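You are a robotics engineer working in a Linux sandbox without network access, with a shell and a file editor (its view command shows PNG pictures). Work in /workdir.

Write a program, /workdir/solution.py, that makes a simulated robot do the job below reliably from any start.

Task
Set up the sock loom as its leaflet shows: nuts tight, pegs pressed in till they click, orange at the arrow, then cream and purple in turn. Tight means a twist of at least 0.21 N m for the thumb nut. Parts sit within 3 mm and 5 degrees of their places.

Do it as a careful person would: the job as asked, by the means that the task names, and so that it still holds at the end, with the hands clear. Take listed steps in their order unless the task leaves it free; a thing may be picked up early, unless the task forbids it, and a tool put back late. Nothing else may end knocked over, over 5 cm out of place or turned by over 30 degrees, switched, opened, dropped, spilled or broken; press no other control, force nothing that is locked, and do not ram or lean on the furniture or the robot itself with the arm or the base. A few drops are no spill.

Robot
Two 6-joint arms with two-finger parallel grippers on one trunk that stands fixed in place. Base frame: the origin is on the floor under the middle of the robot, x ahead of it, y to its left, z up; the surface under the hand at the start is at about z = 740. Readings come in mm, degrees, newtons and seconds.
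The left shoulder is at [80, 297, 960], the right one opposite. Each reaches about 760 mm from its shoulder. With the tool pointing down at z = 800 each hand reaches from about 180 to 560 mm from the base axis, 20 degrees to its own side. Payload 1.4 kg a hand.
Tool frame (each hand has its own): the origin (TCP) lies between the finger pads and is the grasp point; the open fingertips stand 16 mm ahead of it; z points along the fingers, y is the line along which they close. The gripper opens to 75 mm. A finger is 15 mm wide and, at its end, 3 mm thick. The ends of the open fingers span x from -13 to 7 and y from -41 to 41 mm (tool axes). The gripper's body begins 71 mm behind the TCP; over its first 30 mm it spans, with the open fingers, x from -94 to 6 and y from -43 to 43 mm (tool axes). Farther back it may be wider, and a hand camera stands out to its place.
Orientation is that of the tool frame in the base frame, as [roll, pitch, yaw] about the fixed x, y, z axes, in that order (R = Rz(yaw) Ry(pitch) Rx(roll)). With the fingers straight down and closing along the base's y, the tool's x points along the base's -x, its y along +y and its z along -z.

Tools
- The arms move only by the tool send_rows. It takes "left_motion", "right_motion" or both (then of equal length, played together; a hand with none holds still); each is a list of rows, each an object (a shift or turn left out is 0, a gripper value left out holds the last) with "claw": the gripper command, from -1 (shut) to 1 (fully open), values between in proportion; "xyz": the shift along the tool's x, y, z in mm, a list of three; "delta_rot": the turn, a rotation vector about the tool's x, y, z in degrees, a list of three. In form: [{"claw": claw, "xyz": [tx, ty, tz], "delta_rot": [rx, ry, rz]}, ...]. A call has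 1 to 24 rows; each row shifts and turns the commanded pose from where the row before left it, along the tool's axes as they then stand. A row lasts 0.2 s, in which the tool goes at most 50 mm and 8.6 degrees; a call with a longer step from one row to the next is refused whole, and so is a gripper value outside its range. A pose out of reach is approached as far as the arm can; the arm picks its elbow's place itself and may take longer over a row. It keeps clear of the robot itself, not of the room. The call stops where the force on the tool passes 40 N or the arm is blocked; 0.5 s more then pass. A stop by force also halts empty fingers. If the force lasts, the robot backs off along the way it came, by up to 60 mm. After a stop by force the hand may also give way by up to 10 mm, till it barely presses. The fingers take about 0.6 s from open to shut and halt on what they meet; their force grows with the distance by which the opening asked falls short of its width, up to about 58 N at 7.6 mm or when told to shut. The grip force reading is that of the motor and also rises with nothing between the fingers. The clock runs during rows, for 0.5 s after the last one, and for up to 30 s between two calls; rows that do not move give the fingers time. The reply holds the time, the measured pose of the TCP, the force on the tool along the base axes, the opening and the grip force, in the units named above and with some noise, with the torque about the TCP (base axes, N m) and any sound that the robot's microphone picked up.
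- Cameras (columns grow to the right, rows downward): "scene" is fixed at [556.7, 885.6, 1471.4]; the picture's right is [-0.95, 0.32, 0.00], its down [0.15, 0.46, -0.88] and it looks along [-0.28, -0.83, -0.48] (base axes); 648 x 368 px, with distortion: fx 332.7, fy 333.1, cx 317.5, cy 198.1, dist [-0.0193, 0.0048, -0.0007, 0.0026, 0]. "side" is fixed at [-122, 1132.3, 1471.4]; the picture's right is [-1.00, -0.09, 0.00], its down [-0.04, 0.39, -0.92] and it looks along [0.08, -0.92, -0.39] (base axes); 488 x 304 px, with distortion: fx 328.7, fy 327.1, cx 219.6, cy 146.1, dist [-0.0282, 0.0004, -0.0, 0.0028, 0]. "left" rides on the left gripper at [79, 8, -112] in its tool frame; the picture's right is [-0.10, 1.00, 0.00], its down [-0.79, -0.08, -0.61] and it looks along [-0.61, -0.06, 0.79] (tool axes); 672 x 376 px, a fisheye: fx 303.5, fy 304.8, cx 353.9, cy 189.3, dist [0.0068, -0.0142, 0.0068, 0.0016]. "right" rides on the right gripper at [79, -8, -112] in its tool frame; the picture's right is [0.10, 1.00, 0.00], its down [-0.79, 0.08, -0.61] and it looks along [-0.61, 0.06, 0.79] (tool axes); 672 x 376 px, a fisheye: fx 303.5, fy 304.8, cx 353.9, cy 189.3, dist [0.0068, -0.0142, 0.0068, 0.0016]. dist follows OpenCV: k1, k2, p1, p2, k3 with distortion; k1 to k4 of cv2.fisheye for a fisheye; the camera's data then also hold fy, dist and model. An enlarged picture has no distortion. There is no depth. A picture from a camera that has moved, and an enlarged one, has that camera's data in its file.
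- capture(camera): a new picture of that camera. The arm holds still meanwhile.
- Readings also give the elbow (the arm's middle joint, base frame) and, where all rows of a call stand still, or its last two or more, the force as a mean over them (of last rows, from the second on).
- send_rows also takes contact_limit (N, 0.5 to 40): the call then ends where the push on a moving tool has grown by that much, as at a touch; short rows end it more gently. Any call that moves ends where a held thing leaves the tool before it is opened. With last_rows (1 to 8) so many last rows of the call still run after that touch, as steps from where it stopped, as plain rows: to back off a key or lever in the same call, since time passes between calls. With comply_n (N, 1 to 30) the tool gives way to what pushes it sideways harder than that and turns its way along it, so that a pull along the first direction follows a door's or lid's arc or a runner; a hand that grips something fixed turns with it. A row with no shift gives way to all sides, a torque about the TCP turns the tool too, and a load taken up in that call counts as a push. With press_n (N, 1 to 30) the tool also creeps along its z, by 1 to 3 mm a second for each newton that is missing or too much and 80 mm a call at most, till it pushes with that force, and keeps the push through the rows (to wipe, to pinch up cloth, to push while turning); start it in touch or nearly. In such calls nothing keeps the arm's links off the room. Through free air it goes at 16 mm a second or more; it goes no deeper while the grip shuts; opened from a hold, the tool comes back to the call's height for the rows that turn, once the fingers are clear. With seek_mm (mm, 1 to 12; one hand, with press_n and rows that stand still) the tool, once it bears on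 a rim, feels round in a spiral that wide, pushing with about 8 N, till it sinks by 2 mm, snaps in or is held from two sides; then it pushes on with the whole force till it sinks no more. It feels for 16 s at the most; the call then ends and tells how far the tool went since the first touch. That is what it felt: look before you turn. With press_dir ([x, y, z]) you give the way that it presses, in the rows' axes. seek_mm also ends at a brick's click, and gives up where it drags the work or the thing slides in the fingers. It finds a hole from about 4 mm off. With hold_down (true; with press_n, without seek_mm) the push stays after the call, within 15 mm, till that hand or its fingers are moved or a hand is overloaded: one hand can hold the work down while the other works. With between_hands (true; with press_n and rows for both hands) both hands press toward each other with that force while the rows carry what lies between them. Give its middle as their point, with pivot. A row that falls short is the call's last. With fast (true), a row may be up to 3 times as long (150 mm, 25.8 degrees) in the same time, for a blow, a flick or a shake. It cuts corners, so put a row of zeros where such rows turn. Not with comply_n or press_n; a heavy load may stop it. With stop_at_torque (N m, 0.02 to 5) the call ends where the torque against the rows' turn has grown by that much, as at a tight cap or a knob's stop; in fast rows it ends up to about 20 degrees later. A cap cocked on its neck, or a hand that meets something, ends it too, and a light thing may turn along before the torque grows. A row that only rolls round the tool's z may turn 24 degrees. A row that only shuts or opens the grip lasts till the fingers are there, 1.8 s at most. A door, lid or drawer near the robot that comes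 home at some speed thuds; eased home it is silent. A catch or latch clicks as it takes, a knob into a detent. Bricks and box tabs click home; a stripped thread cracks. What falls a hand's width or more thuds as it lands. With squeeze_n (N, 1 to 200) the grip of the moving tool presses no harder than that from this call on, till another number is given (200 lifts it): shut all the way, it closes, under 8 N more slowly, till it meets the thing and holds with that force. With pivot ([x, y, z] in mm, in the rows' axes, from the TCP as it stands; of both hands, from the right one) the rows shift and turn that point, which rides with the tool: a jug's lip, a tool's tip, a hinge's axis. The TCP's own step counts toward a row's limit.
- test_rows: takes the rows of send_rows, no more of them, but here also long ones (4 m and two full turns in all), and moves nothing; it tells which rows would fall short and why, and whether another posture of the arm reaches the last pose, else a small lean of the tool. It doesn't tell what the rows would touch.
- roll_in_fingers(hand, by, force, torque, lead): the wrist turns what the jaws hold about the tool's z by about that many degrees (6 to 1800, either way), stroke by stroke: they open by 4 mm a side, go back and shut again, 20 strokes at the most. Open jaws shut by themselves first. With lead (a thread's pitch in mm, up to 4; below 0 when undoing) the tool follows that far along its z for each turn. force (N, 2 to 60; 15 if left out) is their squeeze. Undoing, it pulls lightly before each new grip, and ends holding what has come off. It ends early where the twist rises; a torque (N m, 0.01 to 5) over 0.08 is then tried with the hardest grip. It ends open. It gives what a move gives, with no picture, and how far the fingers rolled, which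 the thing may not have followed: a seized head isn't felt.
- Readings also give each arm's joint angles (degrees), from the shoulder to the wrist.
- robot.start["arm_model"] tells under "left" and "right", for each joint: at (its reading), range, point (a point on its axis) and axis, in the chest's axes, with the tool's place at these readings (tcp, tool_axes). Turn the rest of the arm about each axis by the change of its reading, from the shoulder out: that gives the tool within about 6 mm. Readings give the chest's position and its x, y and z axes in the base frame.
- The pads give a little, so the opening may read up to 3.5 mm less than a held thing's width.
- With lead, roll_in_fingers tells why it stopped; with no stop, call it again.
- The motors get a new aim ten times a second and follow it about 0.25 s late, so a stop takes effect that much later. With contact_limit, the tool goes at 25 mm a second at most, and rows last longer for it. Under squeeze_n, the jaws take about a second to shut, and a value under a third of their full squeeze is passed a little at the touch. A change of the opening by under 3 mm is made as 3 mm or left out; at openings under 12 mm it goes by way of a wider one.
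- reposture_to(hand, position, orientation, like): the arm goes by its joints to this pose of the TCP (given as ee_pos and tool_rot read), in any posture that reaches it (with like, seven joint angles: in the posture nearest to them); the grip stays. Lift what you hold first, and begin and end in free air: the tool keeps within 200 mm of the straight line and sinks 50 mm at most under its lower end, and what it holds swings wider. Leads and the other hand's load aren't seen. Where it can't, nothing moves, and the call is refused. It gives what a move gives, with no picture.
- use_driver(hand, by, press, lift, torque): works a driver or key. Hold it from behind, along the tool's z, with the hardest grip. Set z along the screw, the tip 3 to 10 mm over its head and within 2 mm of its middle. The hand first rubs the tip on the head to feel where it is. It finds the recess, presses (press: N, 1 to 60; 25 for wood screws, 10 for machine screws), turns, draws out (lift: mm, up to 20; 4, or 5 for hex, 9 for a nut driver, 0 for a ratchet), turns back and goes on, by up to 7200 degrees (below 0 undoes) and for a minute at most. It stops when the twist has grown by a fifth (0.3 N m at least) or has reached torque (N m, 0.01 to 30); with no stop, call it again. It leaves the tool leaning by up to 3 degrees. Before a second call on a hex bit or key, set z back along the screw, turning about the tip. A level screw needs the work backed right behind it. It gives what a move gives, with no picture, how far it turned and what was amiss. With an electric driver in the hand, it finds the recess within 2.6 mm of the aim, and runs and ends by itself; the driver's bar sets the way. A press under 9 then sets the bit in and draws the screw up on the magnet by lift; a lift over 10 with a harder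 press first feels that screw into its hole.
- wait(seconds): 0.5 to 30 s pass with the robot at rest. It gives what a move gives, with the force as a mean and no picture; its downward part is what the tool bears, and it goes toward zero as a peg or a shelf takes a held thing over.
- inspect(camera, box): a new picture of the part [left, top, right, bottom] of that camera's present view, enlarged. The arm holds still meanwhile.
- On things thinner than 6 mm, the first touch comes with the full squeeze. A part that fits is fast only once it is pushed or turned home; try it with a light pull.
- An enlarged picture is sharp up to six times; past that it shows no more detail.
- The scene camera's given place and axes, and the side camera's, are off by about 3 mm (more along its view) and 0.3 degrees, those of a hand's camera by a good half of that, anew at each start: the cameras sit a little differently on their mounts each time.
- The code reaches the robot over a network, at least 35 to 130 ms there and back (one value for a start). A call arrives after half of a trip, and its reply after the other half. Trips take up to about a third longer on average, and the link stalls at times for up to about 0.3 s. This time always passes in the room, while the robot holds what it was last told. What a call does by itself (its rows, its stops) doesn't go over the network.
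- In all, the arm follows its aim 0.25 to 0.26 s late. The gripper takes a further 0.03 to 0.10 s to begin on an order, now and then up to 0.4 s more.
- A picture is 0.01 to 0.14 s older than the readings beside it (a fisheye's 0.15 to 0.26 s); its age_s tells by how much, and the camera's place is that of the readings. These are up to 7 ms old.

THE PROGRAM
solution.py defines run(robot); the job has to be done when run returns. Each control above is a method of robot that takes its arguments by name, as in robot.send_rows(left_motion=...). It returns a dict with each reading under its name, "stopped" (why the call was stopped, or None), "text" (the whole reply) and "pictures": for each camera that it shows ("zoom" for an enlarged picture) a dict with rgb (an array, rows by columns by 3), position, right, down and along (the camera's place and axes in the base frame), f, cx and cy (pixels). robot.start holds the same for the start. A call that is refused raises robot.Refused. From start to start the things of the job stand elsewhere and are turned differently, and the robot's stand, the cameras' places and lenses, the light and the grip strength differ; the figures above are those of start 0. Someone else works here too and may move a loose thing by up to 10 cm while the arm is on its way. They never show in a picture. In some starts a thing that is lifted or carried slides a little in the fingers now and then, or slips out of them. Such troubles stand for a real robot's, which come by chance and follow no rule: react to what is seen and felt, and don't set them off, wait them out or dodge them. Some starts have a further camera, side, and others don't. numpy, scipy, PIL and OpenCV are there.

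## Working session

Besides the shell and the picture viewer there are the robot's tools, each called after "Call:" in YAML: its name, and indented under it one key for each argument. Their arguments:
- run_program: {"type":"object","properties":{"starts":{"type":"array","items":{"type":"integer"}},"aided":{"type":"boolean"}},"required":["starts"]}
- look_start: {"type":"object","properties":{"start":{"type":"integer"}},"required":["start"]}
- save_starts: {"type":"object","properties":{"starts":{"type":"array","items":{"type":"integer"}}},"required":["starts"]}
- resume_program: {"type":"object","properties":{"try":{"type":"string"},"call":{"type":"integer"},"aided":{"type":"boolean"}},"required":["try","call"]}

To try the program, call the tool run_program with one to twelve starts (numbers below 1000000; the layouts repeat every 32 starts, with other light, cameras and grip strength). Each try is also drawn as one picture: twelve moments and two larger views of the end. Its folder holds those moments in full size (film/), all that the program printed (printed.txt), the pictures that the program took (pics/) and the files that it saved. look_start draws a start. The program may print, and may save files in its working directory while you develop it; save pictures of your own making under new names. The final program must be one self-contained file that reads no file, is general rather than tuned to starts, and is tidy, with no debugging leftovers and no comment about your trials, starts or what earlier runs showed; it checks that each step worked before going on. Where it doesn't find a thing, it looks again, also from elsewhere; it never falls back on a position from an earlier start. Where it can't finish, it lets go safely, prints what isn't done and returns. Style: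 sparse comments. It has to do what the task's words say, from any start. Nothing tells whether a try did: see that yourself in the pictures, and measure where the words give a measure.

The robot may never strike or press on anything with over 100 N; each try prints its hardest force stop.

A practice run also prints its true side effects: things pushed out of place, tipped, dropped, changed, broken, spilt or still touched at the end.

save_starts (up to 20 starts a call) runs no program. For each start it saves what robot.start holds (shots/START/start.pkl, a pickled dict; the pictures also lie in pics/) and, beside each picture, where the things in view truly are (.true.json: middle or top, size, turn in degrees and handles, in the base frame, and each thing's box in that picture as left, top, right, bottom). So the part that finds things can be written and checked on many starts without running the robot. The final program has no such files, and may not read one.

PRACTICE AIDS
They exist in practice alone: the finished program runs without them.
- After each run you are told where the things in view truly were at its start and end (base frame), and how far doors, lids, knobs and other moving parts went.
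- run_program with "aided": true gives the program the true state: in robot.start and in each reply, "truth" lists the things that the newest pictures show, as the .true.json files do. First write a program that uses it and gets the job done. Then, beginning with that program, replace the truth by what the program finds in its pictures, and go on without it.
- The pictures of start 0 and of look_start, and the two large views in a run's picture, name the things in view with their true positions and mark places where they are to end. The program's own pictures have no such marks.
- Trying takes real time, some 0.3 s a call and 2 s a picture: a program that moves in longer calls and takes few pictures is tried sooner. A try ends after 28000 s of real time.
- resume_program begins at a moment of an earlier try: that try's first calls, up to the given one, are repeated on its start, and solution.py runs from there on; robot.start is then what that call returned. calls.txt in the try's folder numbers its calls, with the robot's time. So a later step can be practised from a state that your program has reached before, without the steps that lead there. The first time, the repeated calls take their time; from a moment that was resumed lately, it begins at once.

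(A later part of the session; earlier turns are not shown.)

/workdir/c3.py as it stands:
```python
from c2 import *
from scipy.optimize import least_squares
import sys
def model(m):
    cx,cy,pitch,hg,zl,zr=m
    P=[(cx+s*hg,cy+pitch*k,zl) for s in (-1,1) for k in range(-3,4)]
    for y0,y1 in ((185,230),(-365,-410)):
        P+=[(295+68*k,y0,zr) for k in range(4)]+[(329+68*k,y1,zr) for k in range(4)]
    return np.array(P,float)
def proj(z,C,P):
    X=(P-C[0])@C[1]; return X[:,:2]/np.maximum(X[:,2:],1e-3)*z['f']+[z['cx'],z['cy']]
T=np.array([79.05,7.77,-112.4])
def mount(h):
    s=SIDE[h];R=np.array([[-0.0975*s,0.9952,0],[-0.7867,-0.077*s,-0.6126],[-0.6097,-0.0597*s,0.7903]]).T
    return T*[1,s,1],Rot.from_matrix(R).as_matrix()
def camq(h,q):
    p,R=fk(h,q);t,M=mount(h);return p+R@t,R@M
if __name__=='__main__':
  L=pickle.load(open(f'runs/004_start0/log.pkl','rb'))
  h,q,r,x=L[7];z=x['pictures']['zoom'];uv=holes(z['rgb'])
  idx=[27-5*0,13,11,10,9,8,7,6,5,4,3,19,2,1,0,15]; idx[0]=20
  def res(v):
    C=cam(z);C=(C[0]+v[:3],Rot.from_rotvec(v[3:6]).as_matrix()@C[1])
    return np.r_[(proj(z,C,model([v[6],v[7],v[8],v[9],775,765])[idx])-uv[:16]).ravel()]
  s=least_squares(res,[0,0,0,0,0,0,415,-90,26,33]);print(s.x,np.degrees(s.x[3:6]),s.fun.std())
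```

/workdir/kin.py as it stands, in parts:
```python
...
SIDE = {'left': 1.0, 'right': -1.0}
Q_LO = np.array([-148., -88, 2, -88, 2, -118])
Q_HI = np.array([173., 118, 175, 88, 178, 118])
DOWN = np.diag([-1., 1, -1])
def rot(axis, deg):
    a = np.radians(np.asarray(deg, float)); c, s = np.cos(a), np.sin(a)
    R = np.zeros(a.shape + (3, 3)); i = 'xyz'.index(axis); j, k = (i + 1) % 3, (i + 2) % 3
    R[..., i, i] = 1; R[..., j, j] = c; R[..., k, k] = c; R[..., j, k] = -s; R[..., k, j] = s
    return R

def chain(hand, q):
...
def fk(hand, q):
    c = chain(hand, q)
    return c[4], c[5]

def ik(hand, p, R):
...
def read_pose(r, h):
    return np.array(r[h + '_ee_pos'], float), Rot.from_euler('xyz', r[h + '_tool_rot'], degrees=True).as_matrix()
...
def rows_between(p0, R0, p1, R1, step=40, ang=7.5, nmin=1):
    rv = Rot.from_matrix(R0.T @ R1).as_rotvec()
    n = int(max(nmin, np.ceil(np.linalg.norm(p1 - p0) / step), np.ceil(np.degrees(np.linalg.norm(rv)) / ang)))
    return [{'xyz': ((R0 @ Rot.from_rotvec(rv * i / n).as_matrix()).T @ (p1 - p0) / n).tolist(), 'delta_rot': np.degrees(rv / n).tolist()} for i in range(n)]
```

```bash
cd /workdir; cat >> kin.py <<'E'

def jac(hand, q):
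    s = SIDE[hand]
    sh, el, wp, wc, p, R, (B, R1, R2, R3, R4) = chain(hand, q)
    axes = np.array([[0, 0, -s], B[:, 1], B[:, 1], B[:, 1], s * R3[:, 0], s * R4[:, 2]])
    pts = np.array([[60, 300 * s, 960], sh, el, wp, wc, wc])
    return np.vstack([np.cross(axes, p - pts).T, axes.T])
E
python3 - <<'E'
from kin import *
np.set_printoptions(precision=2,suppress=True,linewidth=170)
for run in ['003_start0','003_start33']:
  L=pickle.load(open(f'runs/{run}/log.pkl','rb'))
  for hh in SIDE:
    E=[];T=[]
    for h,tag,q,r in L:
        if h!=hh or tag not in('still','step'): continue
        qm=ik(h,*read_pose(r,h));J=jac(h,qm)
        T.append(J.T@np.r_[np.array(r[h+'_ft_force'])/1000,r[h+'_torque']]);E.append(np.radians(qm-q))
    E=np.array(E);T=np.array(T);K=(E*T).sum(0)/(E*E).sum(0);print(run,hh,'K',K,'res',(T-E*K).std(0),'band hi',np.degrees(np.percentile(E,85,axis=0)),'lo',np.degrees(np.percentile(E,15,axis=0)))
E
```

```text
003_start0 left K [ 32.23 -11.36  79.53 -30.69  -1.75   7.49] res [0.17 0.51 0.45 0.67 0.13 0.05] band hi [0.44 1.34 1.14 1.03 1.03 0.84] lo [-0.45 -0.92 -0.93 -0.79 -1.04 -0.75]
003_start0 right K [ 35.6  -10.06  84.75 -35.77  -2.5    7.4 ] res [0.23 0.47 0.47 0.78 0.14 0.06] band hi [0.44 1.48 1.09 0.98 0.94 1.  ] lo [-0.43 -1.04 -1.   -0.83 -1.05 -1.01]
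003_start33 left K [ 27.85 -12.88  75.33 -30.27  -2.46   7.14] res [0.2  0.51 0.65 0.7  0.12 0.06] band hi [0.36 1.4  1.11 1.02 0.92 0.83] lo [-0.52 -0.82 -0.93 -0.92 -1.04 -0.91]
003_start33 right K [ 28.2  -11.74  84.42 -33.19  -1.77   7.23] res [0.24 0.46 0.55 0.75 0.14 0.07] band hi [0.45 1.27 1.03 0.93 0.86 0.67] lo [-0.48 -0.93 -0.84 -0.87 -0.87 -0.82]
```

```bash
cd /workdir; python3 - <<'E'
from kin import *
np.set_printoptions(precision=2,suppress=True,linewidth=170)
for run in ['003_start0','003_start33']:
  L=pickle.load(open(f'runs/{run}/log.pkl','rb'))
  for hh in SIDE:
    A=[];b=[];A2=[];b2=[];E=[];T=[]
    for h,tag,q,r in L:
        if h!=hh or tag not in('still','step'): continue
        qm=ik(h,*read_pose(r,h));J=jac(h,qm);J[:3]/=1000;e=np.radians(qm-q)
        M=np.linalg.inv(J.T)*e
        A.append(M[:3]);b.append(r[h+'_ft_force']);A2.append(M[3:]);b2.append(r[h+'_torque'])
        E.append(e);T.append(J[:3].T@r[h+'_ft_force'])
    for a,bb in((A,b),(A2,b2)):
        a=np.vstack(a);bb=np.hstack(bb);K=np.linalg.lstsq(a,bb,rcond=None)[0];print(run,hh,K,(a@K-bb).std(),bb.std())
    E=np.array(E);T=np.array(T)
    if hh=='left': print(np.linalg.lstsq(E,T,rcond=None)[0].T)
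E
```

```text
003_start0 left [34.36 29.72 30.38  5.23 -3.57  4.5 ] 0.5529967279499013 2.229292821484
003_start0 left [-3.24 -0.5   0.33  2.92  3.11  3.68] 0.02360078906906848 0.06028810957189349
[[ 30.03   2.36  -3.62  -1.58  -2.65   5.91]
 [  1.19   6.91  37.17  -5.13  -4.67   2.2 ]
 [  7.38 -18.42  70.09  -7.08 -13.66   6.61]
 [  4.9  -22.43  36.74  -0.75  -9.14   3.08]
 [-18.68  -1.72  -0.31   0.32   1.34  -1.75]
 [  2.95   1.11  -1.83  -0.4    0.49   0.76]]
003_start0 right [32.32 32.29 30.42  0.37  3.13  3.44] 0.6080779110773501 2.453654384657757
003_start0 right [-3.07  0.05  0.11  2.81  2.73  3.69] 0.02371284698880247 0.06129457312581485
003_start33 left [31.19 35.58 27.83  6.91 -5.47  4.61] 0.6772410138412546 2.3049492544789514
003_start33 left [-4.75  0.42 -0.36  3.01  2.91  3.84] 0.025058307038413396 0.061857971770048176
[[ 27.3    9.    -2.96  -1.74  -6.07   4.5 ]
 [ -7.87  -4.09  28.02  -3.34   9.38  -8.24]
 [-22.38 -43.46  53.86   0.39  15.51  -7.14]
 [-13.54 -36.96  29.22   4.32   6.71  -1.43]
 [-18.1   -4.47  -0.66   0.45   2.47  -1.16]
 [  2.86   2.58  -1.26  -0.61  -0.58   1.1 ]]
003_start33 right [35.3  33.81 30.09  3.84 -1.49 -4.38] 0.7225137939470223 2.3404613357703687
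003_start33 right [-1.06 -0.09 -0.34  3.09  2.27  3.66] 0.02294148524406887 0.053149879320959346
```

```bash
cd /workdir; python3 - <<'E'
from c3 import *
ims=[]
for s in [0,1,2,3,9,12]:
  d=pickle.load(open(f'shots/{s}/start.pkl','rb'))
  for h in SIDE:
    z=d['pictures'][h];p,R=read_pose(d,h)
    print(s,h,z['rgb'].shape,z['f'],z['cx'],z['cy'],z['dist'],(R.T@(z['position']-p)).round(1),(R.T@z['along']).round(3),(R.T@z['right']).round(3)) if h=='left' or s<2 else 0
  print('   scene',d['pictures']['scene']['position'],d['pictures']['scene']['rgb'].shape,d['pictures']['scene']['f'])
for run in ['004_start0','004_start32']:
  L=pickle.load(open(f'runs/{run}/log.pkl','rb'))
  for hh in SIDE:
    Z=[x['pictures']['zoom'] for h,q,r,x in L if h==hh]
    m=np.percentile([z['rgb'].max(2) for z in Z],80,axis=0)<70
    z=Z[0];print(run,hh,z['f'],z['cx'],z['cy'],end=' ')
    for a,b in((150,336),(336,520)):
        ys,xs=np.nonzero(m[:,a:b]);y=ys.min();print(((xs[ys<=y+1].mean()+a-z['cx'])/z['f']).round(4),((y-z['cy'])/z['f']).round(4),end=' | ')
    print()
E
```

```text
0 left (376, 672, 3) 303.5 353.9 189.3 [ 0.01 -0.01  0.01  0.  ] [  79.8    8.1 -113. ] [-0.61 -0.06  0.79] [-0.1   0.99 -0.  ]
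0 right (376, 672, 3) 303.5 353.9 189.3 [ 0.01 -0.01  0.01  0.  ] [  78.6   -7.5 -111.9] [-0.61  0.06  0.79] [ 0.1   0.99 -0.  ]
   scene [ 556.7  885.6 1471.4] (368, 648, 3) 332.7
1 left (376, 672, 3) 303.5 353.9 189.3 [ 0.01 -0.01  0.01  0.  ] [  78.4    8.8 -113.4] [-0.61 -0.06  0.79] [-0.1   0.99 -0.  ]
1 right (376, 672, 3) 303.5 353.9 189.3 [ 0.01 -0.01  0.01  0.  ] [  78.3   -8.4 -111.7] [-0.61  0.06  0.79] [0.1  0.99 0.  ]
   scene [-318.2 1479.3 1490.8] (368, 648, 3) 486.2
2 left (376, 672, 3) 303.5 353.9 189.3 [ 0.01 -0.01  0.01  0.  ] [  79.5    8.8 -113.2] [-0.61 -0.06  0.79] [-0.1   0.99  0.  ]
   scene [ 677.6  793.4 1403.9] (368, 648, 3) 327.9
3 left (376, 672, 3) 303.5 353.9 189.3 [ 0.01 -0.01  0.01  0.  ] [  78.6    6.8 -112.7] [-0.61 -0.06  0.79] [-0.1   0.99  0.  ]
   scene [-531.2  939.4 1697. ] (368, 648, 3) 361.1
9 left (376, 672, 3) 303.5 353.9 189.3 [ 0.01 -0.01  0.01  0.  ] [  78.1    7.2 -112.9] [-0.61 -0.06  0.79] [-0.1   0.99 -0.  ]
   scene [ 677.6  777.8 1717. ] (368, 648, 3) 272.6
12 left (376, 672, 3) 303.5 353.9 189.3 [ 0.01 -0.01  0.01  0.  ] [  79.6    8.9 -113. ] [-0.61 -0.06  0.79] [-0.1   0.99 -0.  ]
   scene [-459.8 1670.7 1692.6] (368, 648, 3) 513.0
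004_start0 left 420.6 333.2 396.8 -0.2599 -0.116 | 0.2714 -0.1588 | 
004_start0 right 420.6 333.2 396.8 -0.2584 -0.1564 | 0.2687 -0.1113 | 
004_start32 left 420.6 333.2 396.8 -0.3636 -0.8483 | 0.2773 -0.166 | 
004_start32 right 420.6 333.2 396.8 -0.2656 -0.1541 | 0.2651 -0.1089 | 
```

```bash
cd /workdir; cat > cal0.py <<'E'

def unit(v):
    return np.asarray(v, float) / np.linalg.norm(v)

def expm(v):
    return Rot.from_rotvec(v).as_matrix()

def logm(R):
    return Rot.from_matrix(R).as_rotvec()

def mount(hand):
    s = SIDE[hand]
    axes = np.array([[-0.0975 * s, 0.9952, 0], [-0.7867, -0.077 * s, -0.6126], [-0.6097, -0.0597 * s, 0.7903]])
    return np.array([79.05, 7.77 * s, -112.4]), Rot.from_matrix(axes.T).as_matrix()

MAT_Z, RACK_Z, RAIL_Z = 751.0, 765.0, 773.0
RAIL_HOLES = np.array([(33 * s, 30 * k, RAIL_Z) for s in (-1, 1) for k in range(3, -4, -1)], float)
RACK_HOLES = np.array([(x + 68 * k, s * y, RACK_Z) for s in (1, -1) for x, y in ((-145, 275), (-111, 320)) for k in range(4)], float)
MARKS = np.vstack([RAIL_HOLES, RACK_HOLES])

class View:
    def __init__(self, pic, pos, axes):
        self.rgb, self.f, self.c = pic['rgb'], pic['f'], np.array([pic['cx'], pic['cy']])
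        self.pos, self.axes = pos, axes

    def project(self, P):
        X = (np.asarray(P, float) - self.pos) @ self.axes
        return X[..., :2] / np.maximum(X[..., 2:], 1e-2) * self.f + self.c

    def rays(self, uv):
        d = (np.asarray(uv, float) - self.c) / self.f
        return np.concatenate([d, np.ones(d.shape[:-1] + (1,))], -1) @ self.axes.T

    def on_plane(self, uv, z):
        d = self.rays(uv)
        return self.pos + d * ((z - self.pos[2]) / np.minimum(d[..., 2:], -1e-3))

def sample(img, uv):
    uv = np.asarray(uv, np.float32)
    flat = uv.reshape(-1, 2); n = len(flat); flat = np.pad(flat, ((0, -n % 512), (0, 0))).reshape(-1, 512, 2)
    out = cv2.remap(img, flat, None, cv2.INTER_LINEAR, borderMode=cv2.BORDER_REPLICATE)
    return out.reshape((-1,) + img.shape[2:])[:n].reshape(uv.shape[:-1] + img.shape[2:])

def dark_spots(view):
    g = cv2.GaussianBlur(view.rgb.astype(np.float32), (0, 0), 0.8); red = g[..., 0]
    size = int(np.clip(14 * view.f / max(view.pos[2] - RAIL_Z, 90), 15, 101)) | 1
    ground = cv2.morphologyEx(red, cv2.MORPH_CLOSE, np.ones((size, size), np.uint8))
    spots = []
    t = np.linspace(0, 2 * np.pi, 24, endpoint=False)
    for level in (0.62, 0.75):
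        for c in cv2.findContours((red < level * ground).astype(np.uint8), cv2.RETR_LIST, cv2.CHAIN_APPROX_NONE)[0]:
            area = cv2.contourArea(c)
            if not 15 < area < size * size or len(c) < 8: continue
            (x, y), (a, b), turn = cv2.fitEllipse(c)
            if abs(area / (np.pi * a * b / 4 + 1e-9) - 1) > 0.08 or a < 0.33 * b: continue
            if any(np.hypot(x - s[0], y - s[1]) < a / 2 for s in spots): continue
            pad = 3 + 0.08 * a
            ring = np.c_[(a / 2 + pad) * np.cos(t), (b / 2 + pad) * np.sin(t)] @ rot('z', turn)[:2, :2].T + [x, y]
            if ring.min() < 0 or np.any(ring.max(0) > np.array(red.shape[::-1]) - 1): continue
            col = sample(g, ring)
            if np.any(col[:, 0] < 0.93 * col[:, 2]) or col[:, 0].min() < 0.55 * np.median(col[:, 0]): continue
            spots.append((x, y, b))
    return np.array(spots).reshape(-1, 3)

def pixel_jacobian(f, pos, axes, P):
    X = (P - pos) @ axes; z = np.maximum(X[:, 2], 1.0); uv = X[:, :2] / z[:, None]
    D = np.zeros((len(P), 2, 3)); D[:, 0, 0] = D[:, 1, 1] = 1; D[:, :, 2] = -uv
    D = (D * (f / z)[:, None, None]) @ axes.T
    return uv * f, np.concatenate([-D, np.cross(D, (P - pos)[:, None])], 2), X[:, 2]

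def fit_camera(view, cov, P, uv, d=None, steps=3, noise=0.3):
    d = np.zeros(6) if d is None else d; info = np.linalg.inv(cov)
    for _ in range(steps):
        px, J, _ = pixel_jacobian(view.f, view.pos + d[:3], expm(d[3:]) @ view.axes, P)
        J = J.reshape(-1, 6) / noise; r = (uv - view.c - px).ravel() / noise
        post = np.linalg.inv(info + J.T @ J); step = post @ (J.T @ r - info @ d); d = d + step
    return d, post, np.sum((r - J @ step) ** 2) + d @ info @ d

def match_marks(view, cov, spots, marks):
    def gaps(d, post):
        px, J, depth = pixel_jacobian(view.f, view.pos + d[:3], expm(d[3:]) @ view.axes, marks)
        S = J @ post @ J.transpose(0, 2, 1); spread = np.sqrt(S[:, 0, 0] + S[:, 1, 1])
        S = S + np.eye(2) * (0.6 + 0.05 * spread)[:, None, None] ** 2
        r = spots[:, None, :2] - view.c - px
        m = np.einsum('ijk,jkl,ijl->ij', r, np.linalg.inv(S), r)
        m[:, depth < 40] = 1e9
        return m, np.log(np.linalg.det(S))
    if not len(spots): return []
    first = gaps(np.zeros(6), cov)[0]
    seeds = np.argsort(-spots[:, 2] + 1e3 * (first.min(1) > 16))
    found = {}
    for i in seeds[::max(1, len(seeds) // 5)]:
        for j in np.nonzero(first[i] < 16)[0]:
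            if any((i, j) in k for k in found): continue
            I, K, d = [i], [j], None
            while True:
                d, post, chi = fit_camera(view, cov, marks[K], spots[I, :2], d, 3 if len(I) < 3 else 1)
                m, size = gaps(d, post); m[I] = 1e9; m[:, K] = 1e9
                cost = np.where(m < 14, m + size, np.inf)
                a, b = np.unravel_index(cost.argmin(), cost.shape)
                if not np.isfinite(cost[a, b]): break
                I.append(a); K.append(b)
            d, post, chi = fit_camera(view, cov, marks[K], spots[I, :2], d)
            score = 9 * len(I) - chi / 2 + (np.linalg.slogdet(post)[1] - np.linalg.slogdet(cov)[1]) / 2
            found[frozenset(zip(I, K))] = (score, I, K)
    return sorted(found.values(), key=lambda f: -f[0])
E
cat > e3.py <<'E'
def run(robot):
    r=robot.start; rng=np.random.default_rng(int(r['left_ee_pos'][0]*10)); log=[]
    org=np.array([490,-140,0.]); sd=120
    for h in ['left','right']:
        s=SIDE[h]
        cp=np.array([420,org[1]+s*190,950.]);cR=rot('y',-10)@DOWN
        r=robot.reposture_to(hand=h,position=cp.tolist(),orientation=Rot.from_matrix(cR).as_euler('xyz',degrees=True).tolist())
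        def go(p,R):
            nonlocal cp,cR,r
            rows=rows_between(cp,cR,p,R)+[{'xyz':[0,0,0]}]*3
            for i in range(0,len(rows),24): r=robot.send_rows(**{h+'_motion':rows[i:i+24]})
            cp,cR=p,R
        go(cp,cR); n=0
        while n<36:
            if n:
                p=org+np.array([rng.uniform(-150,50),s*rng.uniform(-80,400),rng.uniform(840,910)])
                R=rot('y',rng.uniform(-38,10))@rot('x',rng.uniform(-25,25))@rot('z',rng.uniform(-120,120))@DOWN
                q=ik(h,p,R)
                if not (np.all(q>Q_LO+4) and np.all(q<Q_HI-4) and q[2]>25) or p[0]<260: continue
                t,M=mount(h); v=View(dict(rgb=0,f=420,cx=333,cy=397),p+R@t-org,R@M); uv=v.project(MARKS)
                if ((uv[:,0]>20)&(uv[:,0]<650)&(uv[:,1]>20)&(uv[:,1]<370)).sum()<7: continue
                ok=all(np.all((qq:=ik(h,cp+(p-cp)*t,cR@Rot.from_rotvec(Rot.from_matrix(cR.T@R).as_rotvec()*t).as_matrix()))>Q_LO+3) and np.all(qq<Q_HI-3) for t in np.linspace(0,1,10))
                if not ok: continue
                go(p,R)
            n+=1
            x=robot.inspect(camera=h,box=[170,20,540,300]); z=x['pictures']['zoom']
            v=View(z,z['position']-org,np.array([z['right'],z['down'],z['along']]).T); sp=dark_spots(v)
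            if n==1:
                f=match_marks(v,np.diag([sd,sd,15,.07,.07,.07])**2,sp,MARKS); print([(round(a),len(b)) for a,b,c in f[:4]])
                d,_,_=fit_camera(v,np.diag([sd,sd,15,.07,.07,.07])**2,MARKS[f[0][2]],sp[f[0][1],:2],steps=6)
                if h=='left': org[:2]-=d[:2]; sd=30
                print(d,org)
            z=dict(z);z.pop('rgb')
            log.append((h,ik(h,cp,cR),{k:v for k,v in r.items() if k!='pictures'},z,sp,org.copy()))
        go(cp+[0,0,60],cR)
        r=robot.reposture_to(hand=h,position=[330,s*380,980],orientation=[180,0,180])
    pickle.dump(log,open('log.pkl','wb'))
E
cat kin.py cal0.py e3.py > solution.py; python3 - <<'E'
import pickle,time
from solution import *
L=pickle.load(open('runs/004_start32/log.pkl','rb'))
for h,q,r,x in L[::3]:
    z=x['pictures']['zoom'];v=View(z,z['position']-[490,-140,0],np.array([z['right'],z['down'],z['along']]).T);t=time.time();sp=dark_spots(v)
    cov=np.diag([120,120,15,.07,.07,.07])**2;f=match_marks(v,cov,sp,MARKS);d=fit_camera(v,cov,MARKS[f[0][2]],sp[f[0][1],:2],steps=6)[0]
    print(len(sp),[(round(a),len(b)) for a,b,c in f[:3]],d[:3].round(),round(time.time()-t,2))
E
```

```text
13 [(21, 6), (3, 6), (-1, 2)] [ 51. -52.   1.] 0.12
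10 [(6, 4), (4, 4), (-3, 2)] [ 57. -45.   6.] 0.09
18 [(55, 10), (16, 6), (13, 6)] [ 59. -48.   4.] 0.13
14 [(5, 4), (1, 3), (1, 3)] [-122. -131.  -10.] 0.12
20 [(73, 12), (50, 9), (42, 8)] [ 47. -51.  -4.] 0.11
26 [(83, 13), (66, 11), (66, 11)] [ 56. -50.   1.] 0.15
11 [(20, 6), (5, 4), (2, 5)] [ 46. -50.  -4.] 0.1Traceback (most recent call last):
  File "<stdin>", line 6, in <module>
  File "/workdir/solution.py", line 156, in match_marks
    d, post, chi = fit_camera(view, cov, marks[K], spots[I, :2], d, 3 if len(I) < 3 else 1)
                   ~~~~~~~~~~^^^^^^^^^^^^^^^^^^^^^^^^^^^^^^^^^^^^^^^^^^^^^^^^^^^^^^^^^^^^^^
  File "/workdir/solution.py", line 135, in fit_camera
    post = np.linalg.inv(info + J.T @ J); step = post @ (J.T @ r - info @ d); d = d + step
    ainv = _umath_linalg.inv(a, signature=signature)
    raise LinAlgError("Singular matrix")
numpy.linalg.LinAlgError: Singular matrix
```

```bash
cd /workdir; python3 - <<'E'
s=open('cal0.py').read()
s=s.replace("z = np.maximum(X[:, 2], 1.0)","z = np.maximum(X[:, 2], 30.0)")
s=s.replace("""                m, size = gaps(d, post); m[I]""","""                if chi > 60 + 8 * len(I): break
                m, size = gaps(d, post); m[I]""")
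s=s.replace("""            d, post, chi = fit_camera(view, cov, marks[K], spots[I, :2], d)
""","""            if chi > 60 + 8 * len(I): continue
            d, post, chi = fit_camera(view, cov, marks[K], spots[I, :2], d)
""")
s=s.replace("info @ d); d = d + step","info @ d)\n        step /= max(1.0, np.linalg.norm(step[3:]) / 0.2); d = d + step")
open('cal0.py','w').write(s)
E
cat kin.py cal0.py e3.py > solution.py; python3 - <<'E'
import pickle,time
from solution import *
L=pickle.load(open('runs/004_start32/log.pkl','rb'))
for h,q,r,x in L[::3]:
    z=x['pictures']['zoom'];v=View(z,z['position']-[490,-140,0],np.array([z['right'],z['down'],z['along']]).T);t=time.time();sp=dark_spots(v)
    cov=np.diag([120,120,15,.07,.07,.07])**2;f=match_marks(v,cov,sp,MARKS);d=fit_camera(v,cov,MARKS[f[0][2]],sp[f[0][1],:2],steps=6)[0]
    print(len(sp),[(round(a),len(b)) for a,b,c in f[:3]],d[:3].round(),round(time.time()-t,2))
E
```

```text
13 [(21, 6), (3, 6), (-1, 2)] [ 51. -52.   1.] 0.13
10 [(6, 4), (4, 4), (-3, 2)] [ 57. -45.   6.] 0.1
18 [(55, 10), (16, 6), (13, 6)] [ 59. -48.   4.] 0.14
14 [(5, 4), (1, 3), (1, 3)] [-122. -131.  -10.] 0.14
20 [(73, 12), (50, 9), (42, 8)] [ 47. -51.  -4.] 0.12
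26 [(83, 13), (66, 11), (66, 11)] [ 56. -50.   1.] 0.16
11 [(20, 6), (5, 4), (2, 5)] [ 46. -50.  -4.] 0.1
18 [(14, 5), (11, 5), (2, 3)] [ 59. -45.   5.] 0.1
16 [(46, 9), (24, 6), (24, 6)] [ 53. -52.   5.] 0.12
27 [(83, 13), (67, 11), (67, 11)] [ 55. -56.   3.] 0.17
26 [(92, 14), (68, 11), (67, 11)] [ 62. -51.  10.] 0.15
14 [(31, 7), (20, 6), (9, 4)] [ 54. -39.   2.] 0.14
8 [(7, 4), (0, 3), (-2, 2)] [ 48. -47.  -3.] 0.11
17 [(62, 11), (40, 8), (40, 8)] [ 50. -48.  -3.] 0.12
11 [(20, 6), (5, 6), (-1, 3)] [ 59. -50.   8.] 0.1
```

Call:
run_program:
  starts: [3,6,9,12]

```text
start 3: the program ran to its end; ended at 252 s after 151 calls; force stops 0; side effects: none; picture: runs/005_start3/film.png
truly, at the start (base frame, mm): loom bridge middle [328.0, 120.0, 753.0], turned 93.0 degrees; loom bridge middle [411.0, -373.0, 757.0], turned 25.0 degrees; thumb nut middle [448.0, -139.0, 758.0], turned 80.0 degrees; thumb nut middle [446.0, -234.0, 758.0], turned -163.0 degrees; loom peg middle [523.0, 211.0, 758.0], turned 56.0 degrees; loom peg middle [506.0, -610.0, 753.0], turned -167.0 degrees; loom peg middle [395.0, 85.0, 779.0], turned -90.0 degrees; loom peg middle [410.0, -435.0, 758.0], turned -91.0 degrees; loom peg middle [450.0, 228.0, 754.0], turned 156.0 degrees; loom peg middle [415.0, -550.0, 758.0], turned -118.0 degrees; loom peg middle [463.0, 85.0, 779.0], turned -90.0 degrees; loom peg middle [463.0, -465.0, 779.0], turned -90.0 degrees; loom peg middle [481.0, 52.0, 758.0], turned -105.0 degrees; loom peg middle [551.0, -432.0, 758.0], turned -100.0 degrees; loom peg middle [557.0, 189.0, 758.0], turned -171.0 degrees; loom peg middle [565.0, -510.0, 779.0], turned -90.0 degrees
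truly, at the end (base frame, mm): loom bridge middle [328.0, 120.0, 753.0], turned 93.0 degrees; loom bridge middle [411.0, -373.0, 757.0], turned 25.0 degrees; thumb nut middle [448.0, -139.0, 758.0], turned 80.0 degrees; thumb nut middle [446.0, -234.0, 758.0], turned -163.0 degrees; loom peg middle [523.0, 211.0, 758.0], turned 56.0 degrees; loom peg middle [506.0, -610.0, 753.0], turned -167.0 degrees; loom peg middle [395.0, 85.0, 779.0], turned -90.0 degrees; loom peg middle [410.0, -435.0, 758.0], turned -91.0 degrees; loom peg middle [450.0, 228.0, 754.0], turned 156.0 degrees; loom peg middle [415.0, -550.0, 758.0], turned -118.0 degrees; loom peg middle [463.0, 85.0, 779.0], turned -90.0 degrees; loom peg middle [463.0, -465.0, 779.0], turned -90.0 degrees; loom peg middle [481.0, 52.0, 758.0], turned -105.0 degrees; loom peg middle [551.0, -432.0, 758.0], turned -100.0 degrees; loom peg middle [557.0, 189.0, 758.0], turned -171.0 degrees; loom peg middle [565.0, -510.0, 779.0], turned -90.0 degrees
[(102, 15), (62, 10), (61, 10), (53, 9)]
[-4.97398650e+01  5.65139290e+01  2.76203114e+00 -1.69104100e-02
  1.92355053e-02 -2.41052731e-02] [ 539.73986496 -196.51392898    0.        ]
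[(104, 15), (65, 10), (64, 10), (53, 9)]
[ 0.34476585 -5.24283014  1.97706032 -0.00667119  0.0117985   0.00932794] [ 539.73986496 -196.51392898    0.        ]

start 6: the program ran to its end; ended at 266 s after 157 calls; force stops 0; side effects: none; picture: runs/005_start6/film.png
truly, at the start (base frame, mm): loom bridge middle [255.0, 62.0, 757.0], turned -90.0 degrees; loom bridge middle [501.0, -222.0, 757.0], turned -108.0 degrees; thumb nut middle [265.0, -50.0, 758.0], turned -90.0 degrees; thumb nut middle [252.0, -146.0, 758.0], turned -43.0 degrees; loom peg middle [361.0, 340.0, 747.0], turned 79.0 degrees; loom peg middle [382.0, -547.0, 747.0], turned -65.0 degrees; loom peg middle [210.0, 213.0, 758.0], turned -166.0 degrees; loom peg middle [245.0, -365.0, 779.0], turned -90.0 degrees; loom peg middle [287.0, 303.0, 758.0], turned -9.0 degrees; loom peg middle [241.0, -535.0, 747.0], turned 89.0 degrees; loom peg middle [313.0, 185.0, 779.0], turned -90.0 degrees; loom peg middle [306.0, -335.0, 758.0], turned -90.0 degrees; loom peg middle [381.0, 185.0, 779.0], turned -90.0 degrees; loom peg middle [381.0, -365.0, 779.0], turned -90.0 degrees; loom peg middle [466.0, 296.0, 758.0], turned -105.0 degrees; loom peg middle [430.0, -483.0, 758.0], turned -112.0 degrees
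truly, at the end (base frame, mm): loom bridge middle [255.0, 62.0, 757.0], turned -90.0 degrees; loom bridge middle [501.0, -222.0, 757.0], turned -108.0 degrees; thumb nut middle [265.0, -50.0, 758.0], turned -90.0 degrees; thumb nut middle [252.0, -146.0, 758.0], turned -43.0 degrees; loom peg middle [361.0, 340.0, 747.0], turned 79.0 degrees; loom peg middle [382.0, -547.0, 747.0], turned -65.0 degrees; loom peg middle [210.0, 213.0, 758.0], turned -166.0 degrees; loom peg middle [245.0, -365.0, 779.0], turned -90.0 degrees; loom peg middle [287.0, 303.0, 758.0], turned -9.0 degrees; loom peg middle [241.0, -535.0, 747.0], turned 89.0 degrees; loom peg middle [313.0, 185.0, 779.0], turned -90.0 degrees; loom peg middle [306.0, -335.0, 758.0], turned -90.0 degrees; loom peg middle [381.0, 185.0, 779.0], turned -90.0 degrees; loom peg middle [381.0, -365.0, 779.0], turned -90.0 degrees; loom peg middle [466.0, 296.0, 758.0], turned -105.0 degrees; loom peg middle [430.0, -483.0, 758.0], turned -112.0 degrees
[(91, 14), (68, 11), (59, 10), (51, 9)]
[ 9.64499064e+01 -4.54763435e+01  2.57194070e+00  2.02811482e-02
  7.96367933e-03 -5.88429491e-02] [393.55009358 -94.52365646   0.        ]
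[(76, 12), (45, 8), (44, 8), (42, 9)]
[  6.68065191 -12.30121348   9.56333582  -0.01792322   0.07090676
   0.07658677] [393.55009358 -94.52365646   0.        ]

start 9: the program ran to its end; ended at 240 s after 156 calls; force stops 0; side effects: none; picture: runs/005_start9/film.png
truly, at the start (base frame, mm): loom bridge middle [386.0, 120.0, 756.0], turned -104.0 degrees; loom bridge middle [684.0, -95.0, 757.0], turned -93.0 degrees; thumb nut middle [460.0, 50.0, 758.0], turned -54.0 degrees; thumb nut middle [432.0, -39.0, 758.0], turned -171.0 degrees; loom peg middle [581.0, 323.0, 758.0], turned -145.0 degrees; loom peg middle [547.0, -360.0, 779.0], turned -90.0 degrees; loom peg middle [482.0, 182.0, 758.0], turned 27.0 degrees; loom peg middle [445.0, -315.0, 779.0], turned -90.0 degrees; loom peg middle [459.0, 327.0, 758.0], turned 151.0 degrees; loom peg middle [487.0, -392.0, 758.0], turned -99.0 degrees; loom peg middle [520.0, 189.0, 758.0], turned 151.0 degrees; loom peg middle [513.0, -315.0, 779.0], turned -90.0 degrees; loom peg middle [578.0, 193.0, 758.0], turned 142.0 degrees; loom peg middle [560.0, -275.0, 758.0], turned -141.0 degrees; loom peg middle [642.0, 312.0, 758.0], turned -87.0 degrees; loom peg middle [563.0, -424.0, 758.0], turned 126.0 degrees
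truly, at the end (base frame, mm): loom bridge middle [386.0, 120.0, 756.0], turned -104.0 degrees; loom bridge middle [684.0, -95.0, 757.0], turned -93.0 degrees; thumb nut middle [460.0, 50.0, 758.0], turned -54.0 degrees; thumb nut middle [432.0, -39.0, 758.0], turned -171.0 degrees; loom peg middle [581.0, 323.0, 758.0], turned -145.0 degrees; loom peg middle [547.0, -360.0, 779.0], turned -90.0 degrees; loom peg middle [482.0, 182.0, 758.0], turned 27.0 degrees; loom peg middle [445.0, -315.0, 779.0], turned -90.0 degrees; loom peg middle [459.0, 327.0, 758.0], turned 151.0 degrees; loom peg middle [487.0, -392.0, 758.0], turned -99.0 degrees; loom peg middle [520.0, 189.0, 758.0], turned 151.0 degrees; loom peg middle [513.0, -315.0, 779.0], turned -90.0 degrees; loom peg middle [578.0, 193.0, 758.0], turned 142.0 degrees; loom peg middle [560.0, -275.0, 758.0], turned -141.0 degrees; loom peg middle [642.0, 312.0, 758.0], turned -87.0 degrees; loom peg middle [563.0, -424.0, 758.0], turned 126.0 degrees
[(125, 18), (56, 11), (53, 9), (50, 11)]
[-1.00478870e+02 -1.04985619e+02 -2.43679513e+00  1.86167944e-02
  6.52132589e-03  2.93632960e-02] [590.47886989 -35.01438145   0.        ]
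[(69, 11), (46, 8), (39, 7), (36, 8)]
[-2.9154412   6.54431184 -0.66944438  0.00912502 -0.05275517  0.01131505] [590.47886989 -35.01438145   0.        ]

start 12: the program ran to its end; ended at 255 s after 152 calls; force stops 0; side effects: none; picture: runs/005_start12/film.png
truly, at the start (base frame, mm): loom bridge middle [277.0, -54.0, 757.0], turned 39.0 degrees; loom bridge middle [541.0, -261.0, 757.0], turned 95.0 degrees; thumb nut middle [347.0, -214.0, 758.0], turned -89.0 degrees; thumb nut middle [301.0, -234.0, 758.0], turned -78.0 degrees; loom peg middle [387.0, 112.0, 758.0], turned 100.0 degrees; loom peg middle [383.0, -607.0, 758.0], turned -132.0 degrees; loom peg middle [264.0, 53.0, 758.0], turned -176.0 degrees; loom peg middle [290.0, -479.0, 758.0], turned -114.0 degrees; loom peg middle [324.0, 134.0, 758.0], turned -137.0 degrees; loom peg middle [308.0, -597.0, 758.0], turned 80.0 degrees; loom peg middle [444.0, -20.0, 762.0], turned 6.0 degrees; loom peg middle [363.0, -515.0, 779.0], turned -90.0 degrees; loom peg middle [477.0, -4.0, 758.0], turned -120.0 degrees; loom peg middle [456.0, -476.0, 758.0], turned 107.0 degrees; loom peg middle [471.0, 112.0, 758.0], turned 89.0 degrees; loom peg middle [458.0, -630.0, 758.0], turned -116.0 degrees
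truly, at the end (base frame, mm): loom bridge middle [277.0, -54.0, 757.0], turned 39.0 degrees; loom bridge middle [541.0, -261.0, 757.0], turned 95.0 degrees; thumb nut middle [347.0, -214.0, 758.0], turned -89.0 degrees; thumb nut middle [301.0, -234.0, 758.0], turned -78.0 degrees; loom peg middle [387.0, 112.0, 758.0], turned 100.0 degrees; loom peg middle [383.0, -607.0, 758.0], turned -132.0 degrees; loom peg middle [264.0, 53.0, 758.0], turned -176.0 degrees; loom peg middle [290.0, -479.0, 758.0], turned -114.0 degrees; loom peg middle [324.0, 134.0, 758.0], turned -137.0 degrees; loom peg middle [308.0, -597.0, 758.0], turned 80.0 degrees; loom peg middle [444.0, -20.0, 762.0], turned 6.0 degrees; loom peg middle [363.0, -515.0, 779.0], turned -90.0 degrees; loom peg middle [477.0, -4.0, 758.0], turned -120.0 degrees; loom peg middle [456.0, -476.0, 758.0], turned 107.0 degrees; loom peg middle [471.0, 112.0, 758.0], turned 89.0 degrees; loom peg middle [458.0, -630.0, 758.0], turned -116.0 degrees
[(40, 8), (26, 8), (9, 4), (3, 3)]
[ 4.64907033e+01  8.83069017e+01 -3.62234869e+00  4.59927509e-03
 -5.92774888e-02  5.93874270e-02] [ 443.50929674 -228.30690172    0.        ]
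[(112, 16), (70, 11), (60, 10), (58, 11)]
[ 3.31336334e+00  1.75395490e+01  3.87372845e+00 -1.05698001e-03
  1.70937075e-02 -3.72138185e-02] [ 443.50929674 -228.30690172    0.        ]
```

```bash
cd /workdir; cat > c6.py <<'E'
exec(open('kin.py').read()+open('cal0.py').read())
np.set_printoptions(precision=2,suppress=True,linewidth=190)
ORG={3:(540,-190,0),6:(390,-90,0),9:(590,-40,0),12:(440,-240,0)}
DATA={}
for s,org in ORG.items():
    L=pickle.load(open(f'runs/005_start{s}/log.pkl','rb'))
    for h,qc,r,z,sp,_ in L:
        q=ik(h,*read_pose(r,h));p,R=fk(h,q);t,M=mount(h);z['rgb']=0
        v=View(z,p+R@t-org,R@M);cov=np.diag([10,10,10,.06,.06,.06])**2
        f=match_marks(v,cov,sp,MARKS)
        if not f or len(f[0][1])<6 or (len(f)>1 and f[0][0]-f[1][0]<4): continue
        DATA.setdefault((s,h),[]).append(dict(q=q,e=q-qc,v=v,P=MARKS[f[0][2]],uv=sp[f[0][1],:2],org=np.array(org,float)))
print({k:len(v) for k,v in DATA.items()})
pickle.dump({k:[dict(d,v=(d['v'].f,d['v'].c)) for d in v] for k,v in DATA.items()},open('caldata.pkl','wb'))
E
python3 c6.py; cat > c7.py <<'E'
exec(open('kin.py').read()+open('cal0.py').read())
from scipy.optimize import least_squares
np.set_printoptions(precision=2,suppress=True,linewidth=190)
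DATA=pickle.load(open('caldata.pkl','rb'))
def gravity(h,q):
    sh,el,wp,wc,p,R,_=chain(h,q);s=SIDE[h];B,R1,R2,R3,R4=_
    ms=[(1.2,(sh+el)/2,1),(1.0,(el+wp)/2,2),(.4,(wp+wc)/2,3),(.9,wc+R@[10,0,50.],5)]
    ax=[None,B[...,:,1],B[...,:,1],B[...,:,1],s*R3[...,:,0],s*R4[...,:,2]];pt=[None,sh,el,wp,wc,wc]
    out=np.zeros(q.shape)
    for j in range(1,6):
        for m,c,k in ms:
            if k>=j: out[...,j]+=np.sum(np.cross(c-pt[j],[0,0,-9.81*m/1000])*ax[j],-1)
    return out
Q0=np.array([15,35,85,50,90,0.])
def basis(h,q,e,kinds):
    a=np.radians(q-Q0);F={'o':a*0+1,'s':np.sin(a),'c':np.cos(a)-1,'S':np.sin(2*a)/2-np.sin(a),'C':(np.cos(2*a)-1)/4-(np.cos(a)-1),'g':gravity(h,q),'e':e,'b':np.tanh(gravity(h,q)*10)}
    return np.stack([F[k] for k in kinds],-1)
def campose(h,q,e,th,kinds):
    n=len(kinds)*6;qq=q+(basis(h,q,e,kinds)*th[:n].reshape(6,-1)).sum(-1);g=th[n:].reshape(-1,3)
    sh,el,wp,wc,p,R,(B,R1,R2,R3,R4)=chain(h,qq);t,M=mount(h)
    pos=p+R@(t+g[2])+R1@g[4]+R2@g[5]+R3@g[6]+B@g[7];A=R@expm(np.radians(g[3]))@M;base=np.array([60,300*SIDE[h],960])
    Rb=expm(np.radians(g[1]));return (pos-base)@Rb.T+base+g[0],Rb@A
def fit(key,kinds,geo,D=None):
    h=key[1];D=D or DATA[key];q=np.array([d['q'] for d in D]);e=np.array([d['e'] for d in D])
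    idx=np.concatenate([[i]*len(d['P']) for i,d in enumerate(D)]);P=np.vstack([d['P']+d['org'] for d in D]);uv=np.vstack([(d['uv']-d['v'][1])/d['v'][0] for d in D])
    sd=np.r_[[3.]*(6*len(kinds)),np.repeat(geo,3)]
    def res(th):
        pos,A=campose(h,q,e,th,kinds);X=np.einsum('ni,nij->nj',P-pos[idx],A[idx]);return np.r_[((X[:,:2]/X[:,2:]-uv)*420).ravel(),th/sd*.7]
    s=least_squares(res,np.zeros(len(sd)),loss='soft_l1');return s.x,np.sqrt(np.mean(s.fun[:uv.size]**2))
if __name__=='__main__':
  no=[1e-3]*8;base=[3,.5,1,.3]+[1e-3]*4;full=[3,.5,1,.3,2,2,2,2]
  for kinds,geo in [('o',base),('os',base),('osc',base),('oscg',base),('osge',base),('oscge',base),('oscge',full),('oscSCgeb',full)]:
    print(kinds,geo is full,np.array([fit(k,kinds,geo)[1] for k in DATA]))
  for k in sorted(DATA,key=lambda k:k[1]):
    th,r=fit(k,'oscge',full);print(k,r);print(th[:30].reshape(6,-1).T);print(th[30:])
E
python3 c7.py
```

```text
{(3, 'left'): 32, (3, 'right'): 34, (6, 'left'): 34, (6, 'right'): 31, (9, 'left'): 36, (9, 'right'): 21, (12, 'left'): 35, (12, 'right'): 36}
o False [2.1  1.77 1.93 1.96 2.18 2.45 1.78 1.64]
os False [2.09 1.72 1.81 1.86 2.1  2.35 1.63 1.53]
osc False [1.93 1.68 1.69 1.77 1.78 2.51 1.61 1.45]
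oscg False [1.93 1.66 1.67 1.73 1.76 2.44 1.59 1.4 ]
osge False [1.07 1.04 0.8  0.9  1.09 0.74 0.97 0.97]
oscge False [1.06 0.99 0.68 0.84 0.93 0.68 0.92 0.91]
oscge True [0.98 0.96 0.67 0.82 0.89 0.59 0.9  0.89]
oscSCgeb True [0.93 0.89 0.62 0.6  0.85 0.41 0.82 0.84]
(3, 'left') 0.9823846450591606
[[-0.37  1.17 -0.13 -0.48 -2.14 -1.39]
 [-0.1   1.38 -0.19  0.14  0.48 -0.02]
 [ 0.12  0.53 -0.17  0.16 -0.65  0.16]
 [-0.   -0.19  0.23  0.52  1.57 -2.5 ]
 [ 0.44  0.05  0.02  0.04  0.19  0.1 ]]
[ 0.31 -2.    2.22  0.61 -0.26  0.01  0.58 -0.37 -0.58 -0.01  0.26  0.09  0.12  0.96 -0.31  1.9   0.96  0.35 -0.66  0.96 -0.06 -0.61  0.96  0.93]
(6, 'left') 0.6661651185887347
[[ 0.31 -0.4  -0.21  1.76  0.03 -2.85]
 [ 0.11 -0.27  0.01 -0.24  0.27 -0.11]
 [ 0.53 -0.41  0.18  0.67  1.42 -0.02]
 [-0.    0.09 -0.19  0.53 -0.01 -1.48]
 [ 0.54  0.07  0.05  0.08  0.25  0.12]]
[ 3.53 -0.85 -4.89  0.17 -0.64 -0.01  2.28  0.15 -2.57 -0.01  0.06  0.01 -0.01  0.01  0.81 -0.66  0.01  0.03 -0.71  0.01  0.04 -1.17  0.01 -1.67]
(9, 'left') 0.8944684114240413
[[ 0.22  2.51 -0.43  0.63  0.42  2.2 ]
 [-0.12 -0.43  0.04  0.24  0.03  0.06]
 [ 0.48 -0.13  0.12  0.81 -2.07 -0.09]
 [ 0.    0.02 -0.15  1.2   1.47  1.1 ]
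 [ 0.31  0.06  0.04  0.09  0.18  0.13]]
[ 2.76  1.19  3.2  -0.14 -1.46 -0.01 -0.79 -1.63  3.48 -0.21  0.16  0.2   0.25 -0.13  2.42 -1.85 -0.13 -0.27 -1.75 -0.13 -1.49 -2.36 -0.13  1.21]
(12, 'left') 0.9031991658136769
[[ 0.74 -0.64  0.31 -2.27  2.27  3.58]
 [-0.2  -0.11 -0.14 -0.44 -0.09  0.04]
 [ 0.21 -0.09 -0.17  0.45 -0.85  0.04]
 [-0.    0.07 -0.01  0.32  0.12 -1.72]
 [ 0.38  0.07  0.07  0.04  0.15  0.21]]
[-10.01  -0.21   2.17   0.06  -0.45  -0.02  -0.77   0.22   0.06  -0.25  -0.13  -0.08  -0.09   0.38  -0.11   0.42   0.38  -0.14   0.07   0.38  -2.17  -0.12   0.38   0.92]
(3, 'right') 0.9597898992284146
[[ 0.22  1.19  0.57 -0.61  0.89 -0.26]
 [-0.1   0.32  0.92  1.98  1.3  -0.02]
 [ 0.59  0.19 -0.01  1.51 -0.19  0.05]
 [ 0.    0.05 -0.24  2.26  3.06 -1.15]
 [ 0.44  0.05  0.02  0.06  0.11  0.1 ]]
[ 3.73  0.64  5.19  0.11 -0.51  0.01  0.54 -0.03 -0.6  -0.13  0.24 -0.    0.06  0.22 -2.33 -0.82  0.22 -0.32 -2.85  0.22  0.   -0.18  0.23  1.69]
(6, 'right') 0.821821344828478
[[ 0.08 -6.08  1.95  5.3  -0.08 -4.39]
 [ 0.18 -4.42  0.31 -0.06 -0.12  0.  ]
 [ 0.22 -2.92 -0.16  0.94 -0.41 -0.03]
 [ 0.    0.81 -0.72  0.78  1.93  0.98]
 [ 0.46  0.09  0.05  0.06  0.13  0.12]]
[17.96  1.4  -7.95 -0.23 -1.26  0.    2.08 -1.31 -0.19 -0.08  0.21  0.15 -0.52  0.17 -0.9  -2.53  0.17 -0.31  0.56  0.17  3.6   0.14  0.17 -2.14]
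(9, 'right') 0.5886607478675187
[[ 0.48 -3.78 -1.03 -3.2   0.14  0.33]
 [ 0.19 -2.7   1.38  0.61  0.7  -0.07]
 [ 2.13 -2.77  0.08  0.58  0.05  0.14]
 [ 0.    0.6   0.04  0.12  2.28 -3.3 ]
 [ 0.58  0.07  0.07  0.07  0.27  0.09]]
[-8.62  2.45  9.37 -0.12 -0.42  0.01 -2.67  0.04  0.59  0.14  0.14  0.01 -0.18 -1.   -6.63 -4.31 -1.   -0.78  1.23 -1.    0.69 -2.17 -1.    2.21]
(12, 'right') 0.8937640832767818
[[ 0.31 -0.06  2.14  1.03  1.06  2.34]
 [-0.09 -0.73 -0.47  0.17 -0.48 -0.04]
 [-0.01 -0.85  0.58  0.93 -0.13 -0.08]
 [ 0.    0.06 -0.49  1.15 -0.51  1.55]
 [ 0.28  0.07  0.02  0.03  0.1   0.07]]
[ 4.85 -0.96 -4.67  0.06 -0.91  0.01 -0.25 -1.16 -0.58 -0.3  -0.01  0.22 -0.19  0.16  1.58 -1.29  0.16 -0.39 -1.49  0.16  2.37  0.88  0.16 -1.65]
```

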